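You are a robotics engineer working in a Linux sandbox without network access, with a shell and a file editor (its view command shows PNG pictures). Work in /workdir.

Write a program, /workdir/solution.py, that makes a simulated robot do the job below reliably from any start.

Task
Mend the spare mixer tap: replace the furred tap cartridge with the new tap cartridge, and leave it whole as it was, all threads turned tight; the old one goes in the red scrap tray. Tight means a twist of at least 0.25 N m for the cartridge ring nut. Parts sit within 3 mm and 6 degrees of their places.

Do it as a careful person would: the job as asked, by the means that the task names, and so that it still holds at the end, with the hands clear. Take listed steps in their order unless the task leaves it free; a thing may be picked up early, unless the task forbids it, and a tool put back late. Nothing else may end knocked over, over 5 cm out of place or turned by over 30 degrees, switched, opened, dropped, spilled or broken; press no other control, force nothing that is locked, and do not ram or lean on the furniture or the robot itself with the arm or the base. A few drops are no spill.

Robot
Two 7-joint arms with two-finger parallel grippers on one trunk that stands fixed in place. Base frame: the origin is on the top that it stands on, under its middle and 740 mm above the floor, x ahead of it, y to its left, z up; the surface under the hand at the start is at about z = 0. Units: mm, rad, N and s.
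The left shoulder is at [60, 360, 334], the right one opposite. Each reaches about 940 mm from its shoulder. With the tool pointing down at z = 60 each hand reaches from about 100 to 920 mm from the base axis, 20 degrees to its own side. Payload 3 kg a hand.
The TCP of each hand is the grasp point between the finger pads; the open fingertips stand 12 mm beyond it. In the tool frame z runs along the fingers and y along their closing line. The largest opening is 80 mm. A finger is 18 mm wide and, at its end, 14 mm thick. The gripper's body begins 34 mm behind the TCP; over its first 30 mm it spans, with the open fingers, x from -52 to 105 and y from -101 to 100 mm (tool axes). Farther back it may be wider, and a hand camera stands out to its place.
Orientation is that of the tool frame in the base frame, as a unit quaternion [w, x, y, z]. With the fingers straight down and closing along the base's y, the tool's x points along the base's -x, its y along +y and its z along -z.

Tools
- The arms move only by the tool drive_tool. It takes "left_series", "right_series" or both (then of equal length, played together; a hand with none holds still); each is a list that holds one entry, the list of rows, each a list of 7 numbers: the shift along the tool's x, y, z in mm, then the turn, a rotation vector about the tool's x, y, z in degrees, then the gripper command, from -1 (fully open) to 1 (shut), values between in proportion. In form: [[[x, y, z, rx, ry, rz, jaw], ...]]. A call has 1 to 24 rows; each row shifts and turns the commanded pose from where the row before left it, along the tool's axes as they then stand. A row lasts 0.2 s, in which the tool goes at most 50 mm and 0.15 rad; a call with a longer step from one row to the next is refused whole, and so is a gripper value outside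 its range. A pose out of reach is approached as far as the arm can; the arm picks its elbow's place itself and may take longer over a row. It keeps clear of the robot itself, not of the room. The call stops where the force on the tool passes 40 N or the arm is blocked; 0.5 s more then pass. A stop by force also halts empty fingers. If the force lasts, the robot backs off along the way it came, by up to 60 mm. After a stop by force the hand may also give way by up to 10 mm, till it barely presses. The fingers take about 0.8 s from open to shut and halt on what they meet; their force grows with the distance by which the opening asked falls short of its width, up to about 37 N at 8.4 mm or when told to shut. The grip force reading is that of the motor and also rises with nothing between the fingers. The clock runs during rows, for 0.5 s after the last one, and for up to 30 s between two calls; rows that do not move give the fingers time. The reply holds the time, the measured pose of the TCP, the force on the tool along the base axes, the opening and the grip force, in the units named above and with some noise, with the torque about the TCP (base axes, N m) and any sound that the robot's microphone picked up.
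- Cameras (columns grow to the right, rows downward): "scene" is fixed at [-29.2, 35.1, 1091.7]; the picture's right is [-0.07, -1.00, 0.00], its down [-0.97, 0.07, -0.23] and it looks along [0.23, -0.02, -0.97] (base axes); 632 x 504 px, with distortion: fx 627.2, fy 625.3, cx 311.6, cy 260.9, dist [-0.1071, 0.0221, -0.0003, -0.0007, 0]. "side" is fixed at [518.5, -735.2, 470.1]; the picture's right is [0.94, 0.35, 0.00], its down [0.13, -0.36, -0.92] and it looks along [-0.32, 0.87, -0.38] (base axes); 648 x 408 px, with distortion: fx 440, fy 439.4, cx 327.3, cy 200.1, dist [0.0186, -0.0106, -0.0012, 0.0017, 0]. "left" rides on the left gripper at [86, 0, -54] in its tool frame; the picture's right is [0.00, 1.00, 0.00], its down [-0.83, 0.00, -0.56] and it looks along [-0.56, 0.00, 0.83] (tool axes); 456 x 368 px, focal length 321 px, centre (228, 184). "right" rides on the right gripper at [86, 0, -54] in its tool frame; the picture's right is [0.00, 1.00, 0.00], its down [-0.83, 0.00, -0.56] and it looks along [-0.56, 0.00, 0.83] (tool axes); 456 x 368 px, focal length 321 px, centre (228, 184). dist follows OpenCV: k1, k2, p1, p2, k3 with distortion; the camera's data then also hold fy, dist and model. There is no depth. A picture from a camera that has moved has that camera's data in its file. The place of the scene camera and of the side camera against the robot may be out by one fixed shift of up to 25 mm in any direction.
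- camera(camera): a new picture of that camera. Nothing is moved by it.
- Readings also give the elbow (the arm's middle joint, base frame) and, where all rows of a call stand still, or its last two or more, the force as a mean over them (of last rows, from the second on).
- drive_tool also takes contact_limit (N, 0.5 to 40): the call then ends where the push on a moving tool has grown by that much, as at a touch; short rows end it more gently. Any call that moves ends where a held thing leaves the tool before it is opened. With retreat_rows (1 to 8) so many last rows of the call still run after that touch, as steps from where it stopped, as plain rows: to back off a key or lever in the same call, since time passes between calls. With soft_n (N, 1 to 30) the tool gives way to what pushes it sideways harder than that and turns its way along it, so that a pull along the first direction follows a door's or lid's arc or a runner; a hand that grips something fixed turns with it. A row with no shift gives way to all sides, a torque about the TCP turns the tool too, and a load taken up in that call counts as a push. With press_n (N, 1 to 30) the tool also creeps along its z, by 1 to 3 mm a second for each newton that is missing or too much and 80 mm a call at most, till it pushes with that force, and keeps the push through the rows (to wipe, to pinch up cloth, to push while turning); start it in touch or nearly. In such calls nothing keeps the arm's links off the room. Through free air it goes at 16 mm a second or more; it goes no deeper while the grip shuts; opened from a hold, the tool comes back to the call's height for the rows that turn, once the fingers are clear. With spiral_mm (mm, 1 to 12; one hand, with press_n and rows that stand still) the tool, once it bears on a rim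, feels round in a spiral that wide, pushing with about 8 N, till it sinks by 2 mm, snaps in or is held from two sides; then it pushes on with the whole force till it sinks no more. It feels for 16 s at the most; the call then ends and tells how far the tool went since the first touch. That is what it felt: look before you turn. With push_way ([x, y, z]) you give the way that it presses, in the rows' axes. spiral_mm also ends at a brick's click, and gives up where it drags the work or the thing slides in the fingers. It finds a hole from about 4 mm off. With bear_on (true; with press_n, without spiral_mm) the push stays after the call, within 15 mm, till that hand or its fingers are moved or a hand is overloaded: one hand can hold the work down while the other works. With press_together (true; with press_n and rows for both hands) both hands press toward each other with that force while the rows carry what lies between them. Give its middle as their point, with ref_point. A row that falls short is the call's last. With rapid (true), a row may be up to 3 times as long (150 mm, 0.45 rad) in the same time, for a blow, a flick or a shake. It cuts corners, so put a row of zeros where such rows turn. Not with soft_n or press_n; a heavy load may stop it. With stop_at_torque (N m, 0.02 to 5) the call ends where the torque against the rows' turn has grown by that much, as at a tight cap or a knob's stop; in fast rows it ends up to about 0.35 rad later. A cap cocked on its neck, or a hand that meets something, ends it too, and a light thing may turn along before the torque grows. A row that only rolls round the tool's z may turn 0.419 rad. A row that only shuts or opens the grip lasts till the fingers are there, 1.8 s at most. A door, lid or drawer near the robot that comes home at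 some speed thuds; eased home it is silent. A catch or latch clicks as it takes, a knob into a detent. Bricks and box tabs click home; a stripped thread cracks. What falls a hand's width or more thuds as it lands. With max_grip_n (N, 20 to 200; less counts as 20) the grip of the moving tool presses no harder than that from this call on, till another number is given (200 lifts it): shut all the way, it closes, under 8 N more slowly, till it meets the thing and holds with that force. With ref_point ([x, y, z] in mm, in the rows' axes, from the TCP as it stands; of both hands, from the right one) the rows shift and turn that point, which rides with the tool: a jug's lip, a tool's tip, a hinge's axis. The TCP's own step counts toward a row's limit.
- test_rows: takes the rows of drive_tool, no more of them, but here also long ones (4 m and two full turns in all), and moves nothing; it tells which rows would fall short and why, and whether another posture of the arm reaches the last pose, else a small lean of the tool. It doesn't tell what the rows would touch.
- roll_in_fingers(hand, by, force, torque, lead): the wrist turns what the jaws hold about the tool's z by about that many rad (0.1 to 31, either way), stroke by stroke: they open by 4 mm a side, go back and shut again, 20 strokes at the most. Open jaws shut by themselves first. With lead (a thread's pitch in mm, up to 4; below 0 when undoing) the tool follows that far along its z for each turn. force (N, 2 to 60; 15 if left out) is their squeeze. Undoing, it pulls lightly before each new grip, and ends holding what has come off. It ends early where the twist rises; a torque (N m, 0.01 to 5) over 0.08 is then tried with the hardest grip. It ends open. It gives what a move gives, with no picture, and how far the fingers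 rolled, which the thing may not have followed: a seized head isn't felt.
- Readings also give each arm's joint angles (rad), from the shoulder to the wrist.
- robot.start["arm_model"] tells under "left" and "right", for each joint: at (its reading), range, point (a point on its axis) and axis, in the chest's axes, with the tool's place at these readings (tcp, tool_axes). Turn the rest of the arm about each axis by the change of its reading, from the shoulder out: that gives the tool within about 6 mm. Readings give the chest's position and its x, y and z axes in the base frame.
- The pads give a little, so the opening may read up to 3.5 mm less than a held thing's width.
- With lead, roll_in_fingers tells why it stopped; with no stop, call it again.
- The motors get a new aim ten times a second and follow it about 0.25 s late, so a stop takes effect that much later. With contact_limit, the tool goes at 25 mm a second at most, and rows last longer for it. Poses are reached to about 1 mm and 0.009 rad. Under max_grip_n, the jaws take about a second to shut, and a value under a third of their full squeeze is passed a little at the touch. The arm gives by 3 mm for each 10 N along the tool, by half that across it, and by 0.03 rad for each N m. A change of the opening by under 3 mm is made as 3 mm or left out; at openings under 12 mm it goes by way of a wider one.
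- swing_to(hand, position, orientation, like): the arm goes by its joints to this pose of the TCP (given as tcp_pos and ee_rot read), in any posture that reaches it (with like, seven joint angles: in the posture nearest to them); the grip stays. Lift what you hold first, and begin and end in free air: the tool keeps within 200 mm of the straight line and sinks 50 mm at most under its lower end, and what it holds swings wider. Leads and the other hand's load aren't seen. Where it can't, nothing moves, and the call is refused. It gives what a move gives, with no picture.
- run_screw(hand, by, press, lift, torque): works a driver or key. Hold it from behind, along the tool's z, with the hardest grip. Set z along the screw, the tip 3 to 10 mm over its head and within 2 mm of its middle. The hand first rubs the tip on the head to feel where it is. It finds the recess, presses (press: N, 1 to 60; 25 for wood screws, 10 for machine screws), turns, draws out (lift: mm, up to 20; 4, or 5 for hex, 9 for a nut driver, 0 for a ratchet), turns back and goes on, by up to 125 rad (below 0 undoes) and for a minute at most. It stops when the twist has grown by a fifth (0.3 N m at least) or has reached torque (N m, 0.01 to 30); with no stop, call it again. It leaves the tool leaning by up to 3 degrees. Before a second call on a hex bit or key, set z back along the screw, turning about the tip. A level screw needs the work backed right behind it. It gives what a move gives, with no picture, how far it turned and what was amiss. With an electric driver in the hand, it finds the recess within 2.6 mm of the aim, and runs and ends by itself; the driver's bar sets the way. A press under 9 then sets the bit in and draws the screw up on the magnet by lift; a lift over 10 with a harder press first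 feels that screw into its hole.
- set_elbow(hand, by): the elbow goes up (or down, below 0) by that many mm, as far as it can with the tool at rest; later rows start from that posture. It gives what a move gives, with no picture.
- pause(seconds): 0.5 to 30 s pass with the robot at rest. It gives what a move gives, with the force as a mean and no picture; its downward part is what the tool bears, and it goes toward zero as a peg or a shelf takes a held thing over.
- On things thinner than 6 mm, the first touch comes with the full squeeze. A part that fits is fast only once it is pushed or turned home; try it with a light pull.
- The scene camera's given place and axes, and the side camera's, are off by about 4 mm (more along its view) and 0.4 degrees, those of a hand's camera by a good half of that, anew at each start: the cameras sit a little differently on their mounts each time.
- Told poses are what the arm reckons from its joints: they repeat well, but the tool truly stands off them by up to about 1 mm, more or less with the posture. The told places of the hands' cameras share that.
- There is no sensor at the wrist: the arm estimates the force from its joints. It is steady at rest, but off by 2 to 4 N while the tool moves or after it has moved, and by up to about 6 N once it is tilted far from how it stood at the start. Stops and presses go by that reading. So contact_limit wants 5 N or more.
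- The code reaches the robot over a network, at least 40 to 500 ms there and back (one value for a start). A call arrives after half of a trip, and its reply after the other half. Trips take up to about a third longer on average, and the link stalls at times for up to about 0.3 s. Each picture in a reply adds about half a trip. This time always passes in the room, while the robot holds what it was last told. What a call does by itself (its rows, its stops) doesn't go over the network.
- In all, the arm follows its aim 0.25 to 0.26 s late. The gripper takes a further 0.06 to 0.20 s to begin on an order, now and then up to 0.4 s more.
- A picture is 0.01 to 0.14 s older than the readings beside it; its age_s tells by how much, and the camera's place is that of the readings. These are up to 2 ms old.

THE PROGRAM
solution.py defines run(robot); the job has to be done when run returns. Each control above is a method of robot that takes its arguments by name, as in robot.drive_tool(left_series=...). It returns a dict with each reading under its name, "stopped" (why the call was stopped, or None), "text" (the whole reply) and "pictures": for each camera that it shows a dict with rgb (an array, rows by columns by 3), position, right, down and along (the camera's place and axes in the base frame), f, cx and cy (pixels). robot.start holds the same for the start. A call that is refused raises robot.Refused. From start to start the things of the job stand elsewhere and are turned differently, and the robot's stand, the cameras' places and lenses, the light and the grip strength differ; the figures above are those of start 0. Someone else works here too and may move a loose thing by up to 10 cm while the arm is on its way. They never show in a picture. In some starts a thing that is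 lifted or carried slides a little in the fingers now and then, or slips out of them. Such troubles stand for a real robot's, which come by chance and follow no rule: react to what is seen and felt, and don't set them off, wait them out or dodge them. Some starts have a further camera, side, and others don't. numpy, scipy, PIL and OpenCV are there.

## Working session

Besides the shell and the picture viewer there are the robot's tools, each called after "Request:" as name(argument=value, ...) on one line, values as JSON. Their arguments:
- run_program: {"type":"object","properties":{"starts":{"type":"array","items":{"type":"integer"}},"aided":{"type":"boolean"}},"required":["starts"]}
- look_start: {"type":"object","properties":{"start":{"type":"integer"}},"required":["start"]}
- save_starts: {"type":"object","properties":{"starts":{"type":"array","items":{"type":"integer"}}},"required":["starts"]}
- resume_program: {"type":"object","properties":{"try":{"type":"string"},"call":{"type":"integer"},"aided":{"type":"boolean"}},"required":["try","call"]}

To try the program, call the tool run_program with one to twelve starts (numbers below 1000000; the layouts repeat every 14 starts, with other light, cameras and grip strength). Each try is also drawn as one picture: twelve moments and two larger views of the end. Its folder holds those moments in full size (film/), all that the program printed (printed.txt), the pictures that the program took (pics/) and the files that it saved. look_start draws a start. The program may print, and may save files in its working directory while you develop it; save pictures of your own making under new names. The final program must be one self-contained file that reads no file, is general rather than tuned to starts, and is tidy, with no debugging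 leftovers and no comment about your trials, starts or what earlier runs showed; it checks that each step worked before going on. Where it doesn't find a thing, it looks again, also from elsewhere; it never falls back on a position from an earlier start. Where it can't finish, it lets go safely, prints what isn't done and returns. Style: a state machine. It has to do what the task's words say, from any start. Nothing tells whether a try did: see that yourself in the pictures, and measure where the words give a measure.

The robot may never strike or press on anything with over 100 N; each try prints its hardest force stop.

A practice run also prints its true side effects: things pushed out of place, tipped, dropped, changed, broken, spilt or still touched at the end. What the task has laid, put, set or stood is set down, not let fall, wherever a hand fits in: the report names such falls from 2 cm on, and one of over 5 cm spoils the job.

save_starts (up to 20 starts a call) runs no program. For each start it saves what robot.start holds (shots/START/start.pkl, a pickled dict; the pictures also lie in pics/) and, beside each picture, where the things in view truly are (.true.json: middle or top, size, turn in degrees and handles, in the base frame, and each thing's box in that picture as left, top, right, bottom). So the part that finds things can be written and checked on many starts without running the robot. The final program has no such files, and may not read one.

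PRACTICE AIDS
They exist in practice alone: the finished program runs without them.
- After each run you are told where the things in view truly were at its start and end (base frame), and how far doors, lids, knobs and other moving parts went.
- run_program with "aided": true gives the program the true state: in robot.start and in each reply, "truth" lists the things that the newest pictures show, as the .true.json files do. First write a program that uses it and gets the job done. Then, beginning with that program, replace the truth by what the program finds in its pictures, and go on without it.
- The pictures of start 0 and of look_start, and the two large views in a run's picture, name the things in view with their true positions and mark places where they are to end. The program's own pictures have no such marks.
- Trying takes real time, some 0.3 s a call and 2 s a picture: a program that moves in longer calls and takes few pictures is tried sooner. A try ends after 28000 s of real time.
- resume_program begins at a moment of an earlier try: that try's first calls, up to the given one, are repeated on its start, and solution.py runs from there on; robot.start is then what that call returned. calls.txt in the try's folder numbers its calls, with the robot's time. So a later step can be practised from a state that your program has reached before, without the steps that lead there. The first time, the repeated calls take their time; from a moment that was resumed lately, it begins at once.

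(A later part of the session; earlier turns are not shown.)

```bash
cd /workdir/dev/src; wc -l *; cat f_job.py
```

```text
   105 a_head.py
   120 b_view.py
   273 c_parts.py
    88 d_survey.py
   494 e_motion.py
   929 f_job.py
  2009 total
# --------------------------------------------------------------------------------------- job

HOVER = 65.0            # a grasp is looked at from this far back
HAND_HEIGHT = 105.0     # the least height of an empty hand on its way
CARRY_HEIGHT = 40.0     # how high a part is lifted off the table
SAG = 20.0              # how much lower a part may hang that has slipped
TIGHT_TWIST = 0.5       # N m, twice what the ring nut needs
PITCHES = (0, -12, -25, -35, -50, 12, 22, 30, 36)                         # of the grasps worth trying
LAST_RESORTS = ((62, []), (80, []), (80, ["margin"]), (80, ["margin", "robot"]))    # openings, and what to disregard
LEVER_TURNS = np.array([0, 12, -12, 24, -24, 180, 168, 192, 156, 204.0])     # of the hand against the handle


class State(Enum):
    SURVEY = auto()         # map the table from above
    LOOK_ROUND = auto()     # look for the tap and the tray with the hands' cameras
    MEASURE_TAP = auto()    # find the tap exactly with the hand's camera
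    DECIDE = auto()         # choose the next step from where the parts are
    FETCH = auto()          # take a part up from the table, or pull it off the tap
    SHIFT = auto()          # get any hold on a part that lies too cramped for a proper one
    UNSCREW = auto()        # undo the ring nut and lift it off
    PARK = auto()           # stand the held part on the table
    SCRAP = auto()          # set the old cartridge down in the tray
    MOUNT = auto()          # put the held part on the tap
    TIGHTEN = auto()        # screw the ring nut tight
    SEARCH = auto()         # look for a part that is not where it was
    RECOVER = auto()        # get clear after a step has gone wrong
    RESCUE = auto()         # put a part that is held askew down in the open
    INSPECT = auto()        # look the finished job over and withdraw
    GIVE_UP = auto()        # let go safely and say what is not done
    DONE = auto()


class Job:
    """The state machine. Each state does one step, checks it, and returns the next state."""

    STEPS, TROUBLES = 160, 14       # it gives up after so many of either

    def __init__(self, robot):
        self.robot, self.room = robot, Room()
        self.arms = [Arm(robot, side, self.room) for side in ("left", "right")]
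        self.worker = self.scrapper = None  # the arms that are to work on the tap and to go to the tray
        self.arm = None                     # the arm that is in use
        self.tap = self.tray = None
        self.overheads, self.close_views = [], []
        self.scene_shift = np.zeros(3)      # the error of the scene camera's told place
        self.measured = False
        self.lies = {}                      # the parts that are not in the hand, as last seen
        self.lost = {}                      # the parts to be searched for, with the places where they last were
        self.losses = []                    # each part that was lost, with the place
        self.part = None                    # the part that the present step is about
        self.hold = None                    # how the hand holds it, while it does
        self.screwed = THREAD_TURN          # how far the ring nut is turned on
        self.axis = None                    # where the ring nut's axis is, as seen and then as felt
        self.strokes = None                 # the yaws between which the hand can turn the ring nut
        self.lever_costs = None             # what speaks against each of the LEVER_TURNS on the tap
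        self.scrapped, self.fitted = False, []
        self.handovers = 0                  # how often the old cartridge has been left to the other hand

    def run(self):
        state, troubles = State.SURVEY, 0
        for step in count():
            if state is State.DONE:
                return
            try:
                if state is not State.GIVE_UP and (step > self.STEPS or troubles > self.TROUBLES):
                    raise Stuck("too much has gone wrong")
                state = getattr(self, state.name.lower())()
            except (Trouble, self.robot.Refused) as trouble:
                print(f"{state.name.lower()}: {trouble}")
                state, troubles = State.RECOVER, troubles + 1
            except Exception as reason:
                print(f"Giving up: {reason}.")
                state = State.DONE if state is State.GIVE_UP else State.GIVE_UP

    # The states.

    def survey(self):
        pictures = self.robot.start["pictures"]
        self.overheads = [View(pictures["scene"])]
        self.close_views = [View(pictures[arm.side]) for arm in self.arms]
        self.spot_layout()
        for arm in self.arms[::-1]:
            self.put_away(arm)
        self.overheads.insert(0, self.overhead())
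        self.spot_layout()
        self.arm, rest = self.arms[0], self.arms[0].pose
        for twist in (0, 1.6 * self.arm.twist_middle):
            if self.arm.travel(rest + [0, 0, 0, twist, 0]):
                self.close_views.append(self.arm.look())
        self.spot_layout()
        return State.MEASURE_TAP if self.tap and self.tray else State.LOOK_ROUND

    def look_round(self):
        for x, y in product((230, 480), (230, 0, -230)):
            self.close_views += filter(None, [self.look_at((x, y), 480)])
            self.spot_layout()
            if self.tap and self.tray:
                return State.MEASURE_TAP
        raise Stuck("the tap or the scrap tray is nowhere to be seen")

    def measure_tap(self):
        arm = self.worker = self.scrapper = self.bring_out(self.arms[0])
        self.see_past(arm)
        rough, whole = self.tap.foot, assembly([LEVER, NUT, OLD])
        poses = np.vstack([poses_over(rough, z, np.arange(0, 360, 15.0)) for z in (235, 335)])
        while True:
            pose = arm.reach(poses, arm.cost(poses, 0) + poses[:, 2], 0)
            if pose is None:
                raise Stuck("the tap cannot be made out from close by")
            views = [arm.look()]
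            found = fit(whole, search_tap(views[0], rough).lie, views, (5, 5, 3, 0, 0, 5))
            if found.share > 0.3 and pose[2] < LAYERS[-1]:
                break
            poses = poses[(poses[:, 2] != pose[2]) | (abs(wrap(poses[:, 3] - pose[3])) > 25)]
            self.close_views += views
            self.map_room()
        self.place_tap(found.lie)
        for z, sides in ((225, (0.05, 0.9)), (175, (0.92, 0.5, 0.05))):
            low, high = self.yaw_window(z, 140, 80)
            for side in sides:
                if arm.travel(pose_at(self.tap.foot, z, low + side * (high - low))):
                    arm.raise_elbow()
                    views.append(arm.look())
        tap, arm.mount = calibrate(whole, self.tap, views)
        self.place_tap(tap)

        self.scene_shift = tap.foot - rough
        for view in self.overheads:
            view.origin = view.told_origin + self.scene_shift
        self.overheads.append(self.overhead())
        self.close_views += views
        self.measured, self.axis = True, tap.foot
        self.spot_layout()
        self.strokes = self.yaw_window(NUT.seat + NUT.grip, 120, NUT.width + 16)
        self.lever_costs = self.rate_lever_turns()
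        if NEW not in self.lies:
            self.lost[NEW] = tap.foot
        return State.DECIDE

    def decide(self):
        due = next((part for part in (NEW, NUT, LEVER) if part not in self.fitted), None)
        in_the_way = [part for part in (LEVER, NUT, OLD, NEW) if part not in self.fitted and self.on_tap(part)]
        if self.hold:
            if self.part is OLD:
                return State.SCRAP
            return State.MOUNT if self.part is due and self.scrapped and not in_the_way else State.PARK
        if self.lost:
            self.part = next(iter(self.lost))
            return State.SEARCH
        if due is NUT and in_the_way == [NUT] and self.on_thread():
            return State.TIGHTEN
        self.part = in_the_way[0] if in_the_way else due if self.scrapped else OLD
        if self.part is None:
            return State.INSPECT
        return State.UNSCREW if self.part is NUT and self.on_thread() else State.FETCH

    def fetch(self):
        part, lie = self.part, self.lies[self.part]
        from_tap, grasps = self.on_tap(part), self.grasps(part, lie)
        if not grasps:
            return State.SHIFT
        poses, widths, costs = grasps
        back = max(HOVER, HAND_HEIGHT - lie.at(part.middle)[2])
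        opening = min(widths[costs.argmin()] + (26 if from_tap else 34), 80)
        pose = self.reach_by_either(poses, costs, back, self.around(part), opening)
        if pose is None:
            return State.SHIFT
        width, grasp = widths[(poses == pose).all(axis=1)][0], Lie.of_tool(pose).within(lie)

        for distance in (0,) if from_tap else (28, 0):
            if not self.see_again(part, SEEN if distance else SEEN / 2):
                self.arm.retreat(backed_off(pose, back))
                return self.lose(part, lie.at(part.middle))
            tool = grasp.out_of(self.lies[part])
            if apart(tool.foot, pose) > 9 and distance:
                return State.DECIDE
            self.approach(backed_off(pose_of(tool.foot, tool.axes), distance))
        self.close_on(width)
        self.take_up(self.lies[part])
        self.lift()
        return State.DECIDE

    def shift(self):
        part, lie = self.part, self.lies[self.part]
        back = max(HOVER, HAND_HEIGHT - lie.at(part.middle)[2])
        for opening, ignore in () if self.on_tap(part) else LAST_RESORTS:
            poses = self.rough_grasps(part, lie, opening)
            costs = abs(poses[:, 4]) / 3 + poses[:, 2]
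            if "robot" in ignore:
                costs = -2 * self.room.clearance(backed_off(poses, 90)[:, :3], 0.0, self.arm)
            pose = self.reach_by_either(poses, costs, back, self.around(part) + ignore, opening)
            if pose is not None:
                break
        else:
            print(f"Neither hand can get at what looks like the {part.name}.")
            return self.lose(part, lie.at(part.middle))
        if not self.see_again(part, SEEN / 2) or apart(self.lies[part].at(part.middle), lie.at(part.middle)) > 12:
            return self.lose(part, lie.at(part.middle))
        self.approach(pose)
        self.arm.grip = self.arm.jaws(*np.linspace(opening, 0, 12), 0)
        self.take_up(lie)
        return State.RESCUE if self.arm.grip > 4 else State.RECOVER

    def unscrew(self):
        low, high = self.strokes
        arm = self.grip_nut(low)
        while True:
            self.screwed -= high - low
            self.stroke(high)
            if self.screwed < 240:
                z = arm.measured()[2]
                arm.move(raised(arm.pose, 4.5), rest=3)
                if arm.measured()[2] > z + 3 and arm.force()[2] > -5:
                    break
            if self.screwed < -THREAD_TURN:
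                raise Stuck("the ring nut does not come loose")
            self.grip_nut(low, again=True)
        self.screwed = 0.0
        self.take_up(Lie.standing(self.axis, arm.measured()[2] - NUT.grip))
        self.lift()
        return State.DECIDE

    def park(self):
        arm, part = self.arm, self.part
        poses, costs = self.free_spots()
        pose = arm.reach(raised(poses, CARRY_HEIGHT), costs, 0, onward=-CARRY_HEIGHT - 4)
        if pose is None:
            raise Stuck(f"there is no room for the {part.name}")
        lie = self.touch_down(0.0)
        self.release()
        if lie.tilt > 8 or part.lowest(lie) > 4:
            return self.lose(part, lie.at(part.middle))
        self.note(part, Lie.standing(lie.foot, 0, lie.heading))
        return State.DECIDE

    def scrap(self):
        arm, height = self.arm, TRAY_RIM + 18
        for leeway in (25, 25, 45, 45):
            poses, costs = self.tray_poses()
            if arm.reach(raised(poses, height - TRAY_FLOOR), costs, 0, onward=TRAY_FLOOR - height) is None:
                return self.hand_over()
            floor = spot_tray_floor(arm.look(), self.tray.foot)
            if floor is not None and apart(floor, self.held().at(OLD.middle)) < leeway:
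                break
            self.find_tray(floor)
        else:
            raise Trouble("the scrap tray is not under the hand")
        try:
            arm.move(arm.pose + np.r_[(floor - self.held().at(OLD.middle))[:2] / 2, 0, 0, 0])
            lie = self.touch_down(TRAY_FLOOR)
        except OutOfReach:
            self.lift()
            return self.hand_over()
        self.release()
        self.scrapped = self.shows_in_tray(arm.look())
        return State.DECIDE if self.scrapped else self.lose(OLD, lie.foot)

    def mount(self):
        arm, part = self.arm, self.part
        entry = MOUTH if part is NEW else STEM_TOP
        home = part.seat + (THREAD_PITCH * THREAD_TURN / 360 if part is NUT else 0)
        if arm is not self.worker or abs(self.hold.upright_pitch) > (27 if part is NEW else 14):
            return State.PARK
        if part is LEVER:
            yaws = [self.tap.heading + arm.measured()[3] - self.held().heading]
        elif part is NUT:
            yaws = self.strokes[1] - np.arange(0, 30, 5.0)
        else:
            yaws = np.arange(0, 360, 15.0)
        poses = np.array([self.hold.pose_for(self.tap.foot, home, yaw) for yaw in yaws])
        costs = arm.cost(raised(poses, -8 * (part is NEW)), 0, self.around(part))
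        if part is NUT:
            costs += self.strokes[1] - yaws
        pose = arm.reach(raised(poses, entry + 20 - home), costs, 0, onward=home - entry - 20)
        if pose is None:
            return State.PARK

        for ahead, aside in ((0, 0), (0, 0), (1.6, 0), (-1.6, 0), (0, 1.6), (0, -1.6)):
            view = arm.look()
            self.see_held(view)
            aim = self.see_tap(view).foot + ahead * level(pose[3]) + aside * level(pose[3] + 90)
            arm.move(self.hold.pose_for(aim, entry + 5, pose[3]), rest=2)
            arm.settle(0.5)
            arm.lower(self.hold.pose_for(aim, home - 1, pose[3]))
            if part is LEVER and self.held().foot[2] > home + 3.5:
                arm.feel_in()
            if self.held().foot[2] < home + 3.5:
                break
            arm.move(raised(arm.pose, entry + 20 - self.held().foot[2]), step=8, rest=1)
        else:
            print(f"The {part.name} does not go on; taking it anew.")
            return State.PARK

        arm.press({NEW: 26, NUT: 7, LEVER: 33}[part], 5)
        self.note(part, Lie.standing(self.tap.foot, home, self.tap.heading))
        self.release()
        for _ in range(2):
            if part is LEVER and not arm.latched:
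                self.press_lever()
        if not self.check_seat(part, home) or part is LEVER and not arm.latched:
            return self.lose(part, self.tap.foot)
        if part is not NUT:
            self.fitted.append(part)
        return State.DECIDE
< truncated lines 312-648 >
...  seated = self.see_on_tap(part, view) if apart(place, self.tap.foot) < 150 else None
        return [seated] * (seated is not None) + lies

    def confirm(self, part, guess, first):
        """Look at a guess closely from another side. Returns the part's lie, if both pictures show it."""
        place = guess.at(part.middle)
        second = self.look_at(place, 175, first)
        if second is None:
            return None
        if place[2] > 65:
            return self.see_on_tap(part, second)
        views = [self.unexplained(view) for view in (first, second)]
        self.close_views[10:] = self.close_views[10:][-4:] + views
        found = search(part.solids, part.rests(place, self.surface(place)), views[1], 12, FLAT)
        if self.arm is self.worker:     # only its camera is measured well enough for two views to agree
            flat, free = (best_of(fit(part.solids, lie, views, leeway) for lie in (guess, found.lie))
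                          for leeway in (FLAT, FREE))
            found = free if free.gain > 1.25 * flat.gain else flat
        column, row = np.maximum(second.project(found.lie.at(part.middle)).astype(int) - 25, 0)
        blue = second.blue[row:row + 50, column:column + 50].sum() > 375
        return found.lie if found.share > GLIMPSED and blue == (part is NEW) else None

    # Choosing poses.

    def yaw_window(self, z, most, opening):
        """With the hand over the tap: the widest range of yaw, up to the given one, that it has at this height."""
        arm = self.worker
        yaws = bearing(self.tap.foot - arm.shoulder) + arm.twist_middle + np.arange(-140, 141, 5.0)
        poses = poses_over(self.tap.foot, z, yaws)
        room = np.minimum(arm.clearance(poses, ["tap"] + [part.name for part in (LEVER, NUT, OLD, NEW)], opening), 45)
        steps = most // 5
        while steps > 5:
            least = np.lib.stride_tricks.sliding_window_view(room, steps + 1).min(axis=1)
            first = np.argmax(least - abs(np.arange(len(least)) - len(least) / 2) / 10)
            if least[first] < 8:
                steps -= 1
                continue
            barred = [end for end, beyond in ((first, -6), (first + steps, 6))
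                      if not arm.can_turn(poses[first + steps // 2], poses[end] + [0, 0, -2, beyond, 0])]
            if not barred:
                return yaws[first], yaws[first + steps]
            room[barred] = 0
        raise Stuck("there is no room to turn the hand over the tap")

    def rate_lever_turns(self):
        """With the hand over the tap: what speaks against each turn of the hand for pressing the lever on."""
        arm = self.worker
        poses = poses_over(self.tap.foot, LEVER.seat + LEVER.grip, self.tap.heading + LEVER_TURNS)
        costs = arm.cost(poses, HOVER, ["tap"] + [part.name for part in (LEVER, NUT, OLD, NEW)], 68.0)
        cramped = [np.isinf(cost) or not arm.can_turn(pose, raised(pose, -14)) for pose, cost in zip(poses, costs)]
        return np.minimum(costs + abs(wrap(LEVER_TURNS)) / 12 + 20 * np.array(cramped), 80)

    def grasps(self, part, lie):
        """Poses that take hold of the part, with its width at each and what speaks against each."""
        axis, floor, slanted = lie.axes[:, 2], part.lowest(lie), 8 < lie.tilt < 172
        if slanted:
            yaws = bearing(axis) + np.array([0.0, 180.0])
        elif part is LEVER:
            yaws = bearing(lie.axes[:, 0]) + (LEVER_TURNS if lie.tilt < 90 else np.array([90, -90, 70, -70, 110, -110]))
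        else:
            yaws = np.arange(0, 360, 15.0)
        against = np.zeros(len(yaws))
        if part is LEVER and lie.tilt <= 8:
            against = 1.5 * self.lever_costs
        options = []
        for (rank, (height, width)), (yaw, cost), pitch in product(enumerate(part.grips), zip(yaws, against), PITCHES):
            if pitch and self.on_tap(part) and not slanted:
                continue
            pose = np.r_[lie.at((0, 0, height)), yaw, pitch]
            rise = max(floor + 1 + least_height(pitch) - pose[2], 0)
            pose = raised(pose, rise)
            if rise > 6 or not straddles(pose, width, part, lie):
                continue
            hold = Hold(part, lie.within(Lie.of_tool(pose)))
            if part is OLD:
                cost += abs(pitch)
            else:
                cost += 1.2 * min(abs(hold.upright_pitch), 25) + 2 * hold.best_pitch()[1]
            options.append((pose, width, cost + 12 * (rank if lie.tilt < 45 else len(part.grips) - 1 - rank)))
        return [np.array(column) for column in zip(*options)]

    def rough_grasps(self, part, lie, opening):
        """Poses at any yaw that have the part between the fingers, which will turn it as they close."""
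        places = lie.at([part.middle, (0, 0, part.skin[:, 2].max() / 2)])
        poses = [pose_at(place, max(place[2] + rise, part.lowest(lie) + least_height(pitch) + 0.5), yaw, pitch)
                 for place, rise, yaw, pitch in product(places, (0, 6), range(0, 360, 15), (0, -20, -40, 18, 30, 40))
                 if part.lowest(lie) + least_height(pitch) - hang(TIP_CORNERS, pitch) < place[2] - 2]
        poses = [pose for pose in poses if straddles(pose, opening - 9, part, lie)]
        return np.unique(np.reshape(poses, (-1, 5)), axis=0)

    def free_places(self):
        """Up to 400 places of free table within the taker's reach, and the room round each."""
        places = GRID[::3, ::3].reshape(-1, 3)
        reach = apart(places, self.taker().shoulder)
        places = places[(places[:, 0] > 80) & (apart(places, self.tap.foot) < 520) & (reach > 320) & (reach < 780)]
        room = self.room.clearance(places + 15 * UP, 0.0, self.arm)
        between = np.linspace(places, self.tap.foot, 12) + 40 * UP
        usable = (room > 26) & (self.room.clearance(between, 0.0, self.arm, self.room.things).min(axis=0) > 0)
        if not usable.any():
            raise Stuck(f"there is no room for the {self.part.name}")
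        every = usable.sum() // 400 + 1
        return places[usable][::every], room[usable][::every]

    def free_spots(self):
        """Poses that set the held part down as upright as can be, on free table where it can be taken again."""
        arm, part = self.arm, self.part
        pitch, _ = self.hold.best_pitch()
        fall = self.hold.fall(pitch)
        places, room = self.free_places()
        wanted = 45 if abs(pitch - self.hold.upright_pitch) < 8 else 90
        costs = apart(places, self.tap.foot) / 12 - np.minimum(room, wanted) / 2

        yaws = np.arange(0, 360, 20.0)
        shifts = places[:, None] @ np.eye(3, 5)
        poses = shifts + [self.hold.pose_for((0, 0), fall, yaw, pitch) for yaw in yaws]
        again = shifts + poses_over((0, 0), part.grip, yaws)
        if part is LEVER:
            turn = LEVER_TURNS[self.lever_costs.argmin()]
            again[..., 3] += self.hold.lie.out_of(Lie.of_tool(pose_at((0, 0), 0, 0, pitch))).heading + turn
        load, arm.load = arm.load, NO_LOAD
        regrasp = self.taker().cost(again, HOVER, ["arms"] * (arm is not self.taker()), 80.0)
        arm.load = load
        regrasp = regrasp if part is LEVER else regrasp.min(axis=1, keepdims=True)
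        twisting = abs(arm.polar(poses)[..., 3] - arm.polar(arm.pose)[3]) / 30
        costs = costs[:, None] + twisting + np.minimum(regrasp, 200) + arm.cost(poses, 35, opening=70.0)
        best = np.arange(len(places)), costs.argmin(axis=1)
        return poses[best], costs[best]

    def tray_poses(self):
        """Poses that set the old cartridge in the tray, standing or lying; steep ones as a last resort."""
        arm, poses, costs = self.arm, [], []
        outward = bearing(self.tray.foot - arm.shoulder)
        place, steepest = self.tray.foot + 8 * level(outward), -30 if self.handovers < 2 else -45
        for pitch, twist in product(np.arange(steepest, 21, 5.0), range(-120, 121, 30)):
            tilt = abs(wrap(pitch - self.hold.upright_pitch))
            if not self.hold.fall(pitch):
                poses.append(self.hold.pose_for(place, TRAY_FLOOR, outward + twist, pitch))
                costs.append(0.8 * min(tilt, abs(tilt - 90)))
        poses = np.array(poses).reshape(-1, 5)
        return poses, costs + arm.cost(poses, HOVER, ["tray", "tray's rim"], 50.0)

    # Going places.

    def reach_by_either(self, poses, costs, back, ignore, opening):
        """Let whichever hand can go and wait so far behind the best of these poses. Returns that pose, or None."""
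        for arm in sorted(self.arms, key=lambda arm: arm is not self.taker()) if len(poses) else ():
            total = costs + arm.cost(poses, back, ignore + ["arms"] * (arm is not self.arm), opening)
            if np.isfinite(total).any():
                self.bring_out(arm).jaws(opening)
                pose = arm.reach(poses, total, back)
                if pose is not None:
                    return pose
        return None

    def put_away(self, arm):
        """An idle arm goes up and aside; one beside the tap points away from it, to leave the most room."""
        outward = np.sign(arm.shoulder[1])
        if arm.way_back is None:
            poses = arm.aloft(outward * np.arange(30.0, -70, -10))
            poses = np.vstack([poses[arm.clearance(poses) > arm.ROOMY], arm.home])
            if arm.reach(poses, np.arange(len(poses)), 0) is None:
                raise Stuck(f"the {arm.side} arm cannot withdraw")
            arm.swing(arm.pose)
            arm.way_back = arm.polar(arm.pose)[0]
        beside = self.tap and apart(self.tap.foot, arm.shoulder) < 420 and arm is not self.arms[0]
        if beside and len(self.fitted) < 3 and abs(arm.polar(arm.pose)[0] - arm.way_back) < 1:
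            arm.sweep(outward * np.clip(abs(wrap(bearing(arm.shoulder - self.tap.foot))) - 10, 80, 150))

    def bring_out(self, arm):
        for other in self.arms:
            if other is not arm:
                self.put_away(other)
        if arm.way_back is not None:
            turn = arm.polar(arm.pose)[0]
            for turn in np.linspace(turn, arm.way_back, int(np.ceil(abs(turn - arm.way_back) / 50)) + 1)[1:]:
                arm.swing(arm.aloft(turn))
        self.arm, arm.way_back = arm, None
        return arm

    # Handling.

    def approach(self, pose):
        if self.arm.move(pose, step=8, rest=2, contact_limit=12):
            self.arm.barred.append(pose)
            for part, lie in list(self.lies.items()):
                if part is not self.part and not self.on_tap(part) and apart(lie.foot, pose) < 130:
                    self.lose(part, lie.at(part.middle))
            raise Trouble(f"something is in the way of the {self.part.name}")
        self.arm.settle(0.8)

    def close_on(self, width):
        self.arm.grip = self.arm.jaws(width + 6, width + 3, width, width - 3, 0, 0)
        if abs(self.arm.grip - width) > 4.5:
            self.lose(self.part, self.arm.pose)
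            raise Trouble(f"the fingers closed to {self.arm.grip:.0f} mm, not on the {self.part.name}")

    def get_clear(self):
        """Draw the held part off the tap, or lift it off the table."""
        arm, lie = self.arm, self.held()
        low = self.part.lowest(lie)
        if apart(lie.foot, self.tap.foot) < 20 and low > 30:
            top = STEM_TOP if self.on_tap(OLD) or self.on_tap(NEW) else MOUTH
            arm.move(raised(arm.pose, max(top + 18 - low, 5)), step=4, rest=1)
        elif low < CARRY_HEIGHT:
            distance = (CARRY_HEIGHT - low) / max(np.cos(np.radians(arm.pose[4])), 0.6)
            arm.retreat(backed_off(arm.pose, distance), step=10, rest=1)

    def lift(self):
        self.get_clear()
        self.see_held(self.arm.look())

    def touch_down(self, z):
        """Lower the held part till it rests on the surface at this height. Returns how it lies then."""
        arm = self.arm
        self.see_held(arm.look())
        fall = self.hold.fall(arm.pose[4])
        floor = z + hang(TIP_CORNERS, arm.pose[4]) + 1
        arm.lower(raised(arm.pose, max(z + (fall or -3) - self.part.lowest(self.held()), floor - arm.pose[2])))
        lie = self.held()
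        if self.part.lowest(lie) > z + fall + 10:
            self.note_obstacle(lie.foot, self.part.lowest(lie))
            raise Trouble(f"the {self.part.name} has touched something on its way down")
        arm.ease()
        self.note(self.part, lie)
        return lie

    def release(self):
        arm = self.arm
        width = float(arm.read("opening"))
        self.hold, arm.load = None, NO_LOAD
        arm.slacken()
        arm.jaws(width + 3, width + 9, width + 26)
        arm.retreat(backed_off(arm.pose, 35))
        arm.retreat(raised(arm.pose, max(HOVER - 35, HAND_HEIGHT - arm.pose[2])), rest=1)
        arm.settle()

    def lower_and_let_go(self):
        arm = self.arm
        if self.hold:
            arm.move(pose_at(arm.pose, least_height(arm.pose[4]) + 2, *arm.pose[3:]), step=3, contact_limit=7)
        if arm.opening == 0:
            self.release()

    def nut_pose(self, place, yaw):
        undone = THREAD_TURN - np.clip(self.screwed, 0, THREAD_TURN)
        return pose_at(place, NUT.seat + NUT.grip + THREAD_PITCH * undone / 360, yaw)

    def grip_nut(self, yaw, again=False):
        """Take hold of the ring nut on its thread: coming from afar, or again after a stroke."""
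        self.part, arm, pose = NUT, self.bring_out(self.worker), self.nut_pose(self.axis, yaw)
        if again:
            arm.move(self.nut_pose(arm.measured(), arm.pose[3]))
            arm.slacken()
            arm.jaws(NUT.width + 16)
            arm.drive(np.linspace(arm.pose, pose, int(np.ceil(abs(yaw - arm.pose[3]) / 22)) + 1)[1:])
            arm.settle()
        else:
            arm.jaws(NUT.width + 24)
            if arm.reach(pose[None], [0], HOVER) is None:
                raise Stuck("the hand cannot get at the ring nut")
            self.approach(pose)
            arm.pose = pose
        self.close_on(NUT.width)
        return arm

    def stroke(self, yaw, **options):
        """Turn the gripped nut to this yaw, following its thread; screwing on, bear on it a little."""
        arm, start = self.arm, self.arm.measured()
        pose = raised(self.nut_pose(self.axis, yaw), -1.5 * (yaw < arm.pose[3]))
        rows = int(np.ceil(abs(yaw - arm.pose[3]) / 12))
        stopped = arm.drive([*np.linspace(arm.pose, pose, rows + 1)[1:], pose], **options)
        if abs(arm.pose[3] - start[3]) > 45:
            self.axis = pivot(start, arm.measured())    # the nut has led the hand round its true axis
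        return stopped

    def press_lever(self):
        """Press the lever home with the shut fingers."""
        arm = self.arm
        arm.jaws(0)
        top = pose_at(self.tap.foot, LEVER.seat + 27 + FINGERTIP, arm.pose[3])
        arm.move(raised(top, 40))
        arm.lower(top)
        arm.press(35, 6)
        arm.move(raised(top, 40))
        arm.jaws(68)


def run(robot):
    Job(robot).run()
```

```bash
cd /workdir/dev/src; sed -n 310,650p f_job.py
```

```text
            turn = min(high - low, THREAD_TURN - 70 - self.screwed)
            self.screwed += turn
            if self.stroke(high - turn, stop_at_torque=0.6):
                self.screwed = THREAD_TURN
            self.grip_nut(high, again=True)
        for _ in range(45):     # in short turns, since long ones wind the arm up against its joint limits
            tight = arm.roll(by=0.5, force=60, torque=TIGHT_TWIST, lead=THREAD_PITCH)
            if tight:
                break
            self.grip_nut(high, again=True)
        self.screwed = THREAD_TURN
        self.note(NUT, Lie.standing(self.tap.foot, NUT.seat))
        self.release()
        arm.untwist()
        if not tight or not self.check_seat(NUT, NUT.seat):
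            raise Trouble("the ring nut is not tight on its seat")
        self.fitted.append(NUT)
        return State.DECIDE

    def search(self):
        part = self.part
        self.room.things["unseen"] = [Block(self.tap.foot, 170, 45)]
        for place in self.places_to_search(self.lost[part]):
            view = self.look_at(place, 265)
            for guess in self.guesses(part, view, place) if view else ():
                lie = self.confirm(part, guess, view)
                if lie:
                    del self.lost[part], self.room.things["unseen"]
                    self.note(part, lie)
                    self.map_room()
                    self.scrapped |= part is OLD and self.settled_in_tray(lie)
                    return State.DECIDE
        raise Stuck(f"the {part.name} is nowhere to be found within reach")

    def recover(self):
        arm = self.arm
        if not self.measured:
            for arm in self.arms:
                if arm.reply.get("stopped") and arm.barred:
                    self.note_obstacle(arm.barred[-1], 1000)
                    arm.retreat(arm.home)
            return State.SURVEY
        grip, arm.grip = arm.grip, 0.0
        arm.grip = opening = arm.jaws(arm.opening)
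        if self.hold and opening < 4:
            self.lose(self.part, self.held().at(self.part.middle))
        if self.hold and opening < grip - 3:
            return State.RESCUE
        if not self.hold:
            arm.jaws(max(opening + 16, 40))
            arm.retreat(backed_off(arm.pose, 30), step=8)
            arm.retreat(raised(arm.pose, np.clip(200 - arm.pose[2], 0, 40)), step=8, rest=1)
        else:
            self.lift()
        return State.DECIDE

    def rescue(self):
        arm, lie = self.arm, self.held()
        self.take_up(Lie(lie.foot - SAG * UP, lie.axes))
        self.get_clear()
        places, room = self.free_places()
        poses = arm.pose + (places - point(lie.at(self.part.middle), self.part.lowest(self.held()) - 15)) @ np.eye(3, 5)
        costs = apart(poses, arm.pose) / 12 - np.minimum(room, 100) + 25 * self.losses_at(places, 40)
        if arm.reach(poses, costs + arm.cost(poses, 0), 0) is None:
            raise Stuck(f"there is no room for the {self.part.name}")
        self.lower_and_let_go()
        return self.lose(self.part, arm.pose)

    def inspect(self):
        for arm in self.arms:
            self.put_away(arm)
        if not self.worker.latched:
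            self.fitted.remove(LEVER)
            return State.DECIDE
        if not self.shows_in_tray(self.overhead()):
            view = self.look_at(self.tray.foot, 265)
            if view and not self.shows_in_tray(view):
                self.scrapped = False
                return self.lose(OLD, self.tray.foot)
            self.put_away(self.arm)
        print("The tap has its new cartridge, and the old one is in the scrap tray.")
        return State.DONE

    def give_up(self):
        undone = [f"the {part.name} is not fitted" for part in (NEW, NUT, LEVER) if part not in self.fitted]
        print("Not done:", "; ".join(["the old cartridge is not in the tray"] * (not self.scrapped) + undone))
        for step in (self.park, self.lower_and_let_go, lambda: self.put_away(self.arm)):
            with suppress(Trouble, Stuck, self.robot.Refused):
                if self.arm and (self.hold or step != self.park):
                    step()
        return State.DONE

    # What is where.

    def note(self, part, lie):
        self.lies[part] = lie
        self.room.things[part.name] = [Block(centre, centre[2] + 0.7 * radius, radius) for centre, radius in
                                       zip(lie.at(part.balls[:, :3]), part.balls[:, 3])]

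    def note_obstacle(self, place, height):
        self.room.things.setdefault("obstacles", []).append(Block(place, height, 30))

    def forget(self, part):
        self.lies.pop(part, None)
        self.room.things.pop(part.name, None)

    def lose(self, part, place):
        print(f"Looking for the {part.name}.")
        self.forget(part)
        self.lost[part], self.hold, self.arm.load = point(place, 0), None, NO_LOAD
        self.losses.append((part, place))
        return State.DECIDE

    def hand_over(self):
        """The arm in use cannot reach into the tray: have the old cartridge parked for the other one."""
        self.scrapper = next(arm for arm in self.arms if arm is not self.arm)
        self.handovers += 1
        if self.handovers > 4:
            raise Stuck("the scrap tray is out of reach")
        return State.PARK

    def taker(self):
        """The arm that should take the present part up."""
        return self.scrapper if self.part is OLD else self.worker

    def take_up(self, lie):
        """From now on the part, which lies so, rides with the hand."""
        self.forget(self.part)
        self.hold = Hold(self.part, lie.within(self.arm.tool()))
        self.arm.load = np.c_[self.hold.lie.at(self.part.balls[:, :3]), self.part.balls[:, 3]]

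    def held(self):
        return self.hold.lie.out_of(self.arm.tool())

    def on_tap(self, part):
        middle = self.lies[part].at(part.middle) if part in self.lies else None
        return middle is not None and apart(middle, self.tap.foot) < 35 and middle[2] > 65

    def on_thread(self):
        return self.on_tap(NUT) and self.lies[NUT].foot[2] < NUT.seat + 7.5

    def settled_in_tray(self, lie):
        """Tell whether the old cartridge is in the tray: clear of the rim, or else not to be laid any better."""
        middle = lie.at(OLD.middle)
        leaning = 10 < lie.tilt < 80
        return self.surface(middle) == TRAY_FLOOR and (not leaning or self.losses_at(middle, 60) > 1)

    def around(self, part):
        """The things that the hand may come close to when it handles this part."""
        if part in self.lies and not self.on_tap(part):
            return [part.name, "tray"]
        return ["tap", part.name] + [other.name for other in self.lies if self.on_tap(other)]

    def place_tap(self, lie):
        tap = self.tap = Lie.standing(lie.foot, 0, lie.heading)
        self.room.things["tap"] = [Block(tap.foot, MOUTH, 26), Block(tap.foot, 7, 0, tap.heading, PLATE),
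                                   Block(tap.foot, 18, 0, tap.heading, PLINTH),
                                   Block(tap.at((55, 0, 0)), 75, 15, tap.heading, (50, 0))]
        for part in (LEVER, NUT, OLD):
            self.note(part, Lie.standing(tap.foot, part.seat, tap.heading))

    def place_tray(self, place, heading):
        self.tray = Lie.standing(place, 0, heading)
        self.room.things["tray"] = [Block(place, TRAY_RIM, 12, heading, np.array(TRAY) - 10)]
        self.room.things["tray's rim"] = [
            Block(self.tray.foot + out * level(heading + turn), TRAY_RIM, 0, heading + turn, (0, along))
            for turn, (out, along) in zip((0, 90, 180, 270), (TRAY, TRAY[::-1]) * 2)]

    # Seeing.

    def overhead(self):
        view = View(self.robot.camera(camera="scene")["pictures"]["scene"])
        view.origin = view.told_origin + self.scene_shift
        return view

    def spot_layout(self):
        """Take from the pictures so far where the things roughly are, and map the room round them."""
        def first(spot):
            return next((found for found in map(spot, self.overheads + self.close_views) if found is not None), None)

        tap, tray, blue = None if self.measured else first(spot_tap), first(spot_tray), first(spot_blue)
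        if tap is not None:
            self.tap = Lie.standing(tap)
            self.room.things["tap"] = [Block(tap, 150, 125)]
            self.arms.sort(key=lambda arm: abs(apart(tap, arm.shoulder) - 500))
        if tray is not None:
            self.place_tray(*tray)
        if blue is not None:
            self.note(NEW, Lie.standing(blue))
        self.map_room()

    def see_past(self, arm):
        """Take one more picture from above; first the arm moves aside, if it hides the tap's surroundings."""
        poses = arm.aloft(np.sign(arm.shoulder[1]) * np.arange(30.0, -70, -10))
        forearm = np.linspace(*arm.joints(poses)[:2], 8)
        gaps = distance_to_segment(forearm, self.tap.foot, self.overheads[0].origin).min(axis=0)
        if gaps[0] < 150:
            arm.reach(poses, arm.cost(poses, 0) - gaps, 0)
        self.overheads.append(self.overhead())
        self.spot_layout()

    def map_room(self):
        small = [(thing.foot, half[0] + 10) for thing, half in ((self.tap, PLATE), (self.tray, TRAY)) if thing]
        self.room.map(self.overheads, self.close_views, small)

    def see_tap(self, view):
        """Where this picture shows the tap; seen from the pose of the work, it shares that pose's errors."""
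        found = fit(assembly(filter(self.on_tap, self.lies)), self.tap, [view], (0.7, 0.7, 0.7, 0, 0, 0))
        return found.lie if found.share > SEEN else self.tap

    def see_on_tap(self, part, view):
        """The part's lie on the tap, or None if this picture looks more like the tap without it."""
        tap = self.see_tap(view)
        if part is LEVER:
            lies = [Lie.standing(tap.foot, part.seat + rise, turn) for rise in (0, 6) for turn in range(0, 360, 6)]
            lever = search(part.solids, lies, view, 0, (1, 1, 3, 0, 0, 5)).lie
            tap = Lie.standing(tap.foot, tap.foot[2], lever.heading)
        rest = assembly(other for other in self.lies if other is not part and self.on_tap(other))
        heights = part.seat + np.arange(-2, 13, 0.5)
        gains = [Outline(rest + [solid.lifted(z) for solid in part.solids], tap, view).gain(tap) for z in heights]
        if max(gains) - Outline(rest, tap, view).gain(tap) < (-20 if part is NUT else 60):
            return None
        return Lie.standing(tap.foot, heights[np.argmax(gains)], tap.heading)

    def see_again(self, part, least):
        """Check from close by that the part is where it was, and bring its lie on the table up to date."""
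        view = self.arm.look()
        if self.on_tap(part):
            return self.see_on_tap(part, view) is not None
        found = search(part.solids, [self.lies[part]], view, 14, FLAT)
        if found.share > SEEN:
            self.note(part, found.lie)
        return found.share > least

    def see_held(self, view):
        """Measure how the part lies in the fingers now: it may have slid down or swung."""
        tool, long = self.arm.tool(), self.part in (OLD, NEW)
        leeway = (0.7 * long, 2, 4, 0, 3 * long, 0)
        guesses = [self.hold.lie.nudged(np.array([*tool.axes[2] * -slide, 0, swing, 0]))
                   for slide, swing in [(0, 0), (3.5, 0), (7, 0), (12, 0)] + [(0, 7), (0, -7)] * long]
        fits = [fit(self.part.solids, guess.out_of(tool), [view], leeway, tool) for guess in guesses]
        found = max(fits, key=lambda found: found.gain * (1.12 if found is fits[0] else 1))
        if found.share > (0.15 if abs(self.hold.upright_pitch) < 30 else 0.28):
            self.take_up(found.lie)

    def check_seat(self, part, z):
        """Tell whether a picture shows the part on the tap at this height, and facing the tap's way."""
        lie = self.see_on_tap(part, self.arm.look())
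        return lie is not None and abs(lie.foot[2] - z) < 3 and abs(wrap(lie.heading - self.tap.heading)) < 4

    def shows_in_tray(self, view):
        """Tell whether this picture shows something of the old cartridge's size amid the tray's red."""
        points = GRID + 0.7 * TRAY_RIM * UP
        red = (view.from_above(view.red, points) > 0.5) & (apart(GRID, self.tray.foot) < 190)
        if not red.any():
            return False
        inside = cv2.fillConvexPoly(np.zeros(red.shape, np.uint8), cv2.convexHull(max(blobs(red), key=len)), 1)
        other = cv2.erode(inside, disc(2)) & (view.from_above(~view.red & ~view.table, points) > 0.5)
        return cv2.morphologyEx(other, cv2.MORPH_OPEN, disc(2)).any()

    def find_tray(self, floor):
        """The tray is not where it was: go by the piece of it that shows, or look for it from above."""
        found = floor, self.tray.heading
        if floor is None:
            self.put_away(self.arm)
            found = spot_tray(self.overhead())
            self.bring_out(self.arm)
        if found is None:
            raise Trouble("the scrap tray is not to be seen")
        self.place_tray(*found)

    def look_at(self, place, distance, unlike=None):
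        """A hand's picture of a place from this far, if possible from another side than a given view; or None."""
        target = point(place, 110 if self.measured and apart(place, self.tap.foot) < 30 else 15)
        yaws, pitches, farther = np.array(list(product(np.arange(0, 360, 15.0), (0, -15, -30, 15), (0, 100)))).T
        poses = np.c_[np.tile(target, (len(yaws), 1)), yaws, pitches]
        poses[:, :3] -= tool_axes(poses) @ CAMERA + (distance + farther[:, None]) * (tool_axes(poses) @ CAMERA_AIM)
        poses[:, 2] = np.maximum(poses[:, 2], HAND_HEIGHT)
        costs = abs(pitches + 5) / 3 + farther / 3
        if unlike:
            costs += np.maximum(75 - abs(wrap(poses[:, 3] - bearing(target - unlike.origin))), 0) / 2
        return None if self.reach_by_either(poses, costs, 0, [], 80.0) is None else self.arm.look()

    def places_to_search(self, last):
        """Where a part was last, then what has changed as seen from above, then all over the table."""
        yield last
        for arm in self.arms:
            self.put_away(arm)
        spots = self.strange_spots(self.overhead(), last, 900, self.overheads[0])
        yield from sorted(spots, key=lambda spot: apart(spot, last))[:6]
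        places = GRID[45::45, 10::45].reshape(-1, 3)
        places = places[self.room.clearance(places, 0.0, self.arm, self.room.things) > 0]
        yield from places[np.argsort(apart(places, last))][:20]

    def strange_spots(self, view, near, span, before=None):
        """Places where this picture shows something small that is not known, or that an earlier one did not show."""
        def in_sight(spot):
            ray = spot + 20 * UP + np.arange(0, 400, 8)[:, None] * unit(view.origin - spot)
            looker = None if before else self.arm
            return self.room.clearance(ray[ray[:, 2] < view.origin[2]], 0.0, looker, self.room.things).min() > -10

        blocks = [block for name, blocks in self.room.things.items() for block in blocks
                  if name not in ("unseen", "tray") and (block.height > 20 or not before)]
        known = view.covered(block.corners() for block in blocks) | (view.unchanged(before) if before else False)
        return list(filter(in_sight, spot_loose(view, known, near, span)))

    def surface(self, place):
        """The height of what a thing at this place rests on."""
        for thing, half, z in ((self.tap, PLINTH, 18.0), (self.tap, PLATE, 6.5), (self.tray, TRAY, TRAY_FLOOR)):
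            if (abs(thing.local(point(place, 0))[:2]) < half).all():
                return z
        return 0.0

    def unexplained(self, view):
        """This view without the edges of the tap and of the other parts."""
        others = view.covered(lie.at(solid.places) for part, lie in self.lies.items() for solid in part.solids)
        return view.without(ndimage.binary_dilation(others), self.tap.at(Outline(TAP, self.tap, view).places))

    def losses_at(self, places, span):
        """How often the present part has been lost within this span of each place."""
        return sum(apart(places, place) < span for part, place in self.losses if part is self.part)

    def guesses(self, part, view, place):
        """The lies that this picture suggests for the part round the place, the likeliest first."""
        spots = self.strange_spots(view, place, 190)
        spots = [spot for spot in spots if view.project(spot)[1] < 0.8 * len(view.rgb)][:5]
        spots += [place] * all(apart(spot, place) > 20 for spot in spots)
        plain = self.unexplained(view)
        fits = [search(part.solids, part.rests(spot, self.surface(spot)), plain, 20, FLAT) for spot in spots]
        lies = [found.lie for found in sorted(fits, key=lambda found: -found.share) if found.share > GLIMPSED]
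        lies = [lie for lie in lies if self.losses_at(lie.at(part.middle), 12) < 3][:3]
        seated = self.see_on_tap(part, view) if apart(place, self.tap.foot) < 150 else None
        return [seated] * (seated is not None) + lies

    def confirm(self, part, guess, first):
        """Look at a guess closely from another side. Returns the part's lie, if both pictures show it."""
        place = guess.at(part.middle)
        second = self.look_at(place, 175, first)
        if second is None:
            return None
        if place[2] > 65:
```

```bash
cd /workdir/runs/095_start109; cat printed.txt; wc dbg.txt calls.txt; grep -n "" calls.txt | sed -n 395,440p | cut -c1-200
```

```text
park: the part has slipped
Looking for the lever.
fetch: the part has slipped
Looking for the ring nut.
Looking for the ring nut.
Looking for the lever.
Looking for the lever.
Neither hand can get at what looks like the lever.
Looking for the lever.
Neither hand can get at what looks like the lever.
Looking for the lever.
Neither hand can get at what looks like the lever.
Looking for the lever.
Neither hand can get at what looks like the lever.
Looking for the lever.
Neither hand can get at what looks like the lever.
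Looking for the lever.
Neither hand can get at what looks like the lever.
Looking for the lever.
Giving up: the lever is nowhere to be found within reach.
Not done: the lever is not fitted
  877 14864 78497 dbg.txt
  794  3176 17646 calls.txt
 1671 18040 96143 total
395:395 713.4 s drive_tool
396:396 713.8 s test_rows
397:397 715.2 s drive_tool
398:398 715.5 s camera
399:399 719.3 s drive_tool
400:400 719.7 s camera
401:401 722.4 s drive_tool
402:402 725.0 s drive_tool
403:403 727.0 s drive_tool
404:404 727.4 s camera
405:405 730.0 s test_rows
406:406 732.5 s drive_tool
407:407 734.1 s set_elbow
408:408 734.5 s camera
409:409 738.7 s drive_tool
410:410 740.1 s drive_tool
411:411 742.2 s drive_tool
412:412 743.4 s drive_tool
413:413 745.3 s drive_tool
414:414 746.7 s drive_tool
415:415 747.1 s test_rows
416:416 749.1 s drive_tool
417:417 750.4 s set_elbow
418:418 750.8 s camera
419:419 755.4 s test_rows
420:420 757.8 s drive_tool
421:421 759.0 s drive_tool
422:422 760.7 s swing_to
423:423 761.1 s camera
424:424 762.6 s drive_tool
425:425 762.9 s test_rows
426:426 766.8 s drive_tool
427:427 768.3 s set_elbow
428:428 768.7 s camera
429:429 778.5 s drive_tool
430:430 778.8 s test_rows
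431:431 781.2 s drive_tool
432:432 781.5 s camera
433:433 784.0 s drive_tool
434:434 784.4 s test_rows
435:435 786.2 s drive_tool
436:436 786.6 s camera
437:437 789.1 s drive_tool
438:438 789.5 s test_rows
439:439 791.3 s drive_tool
440:440 792.5 s set_elbow
```

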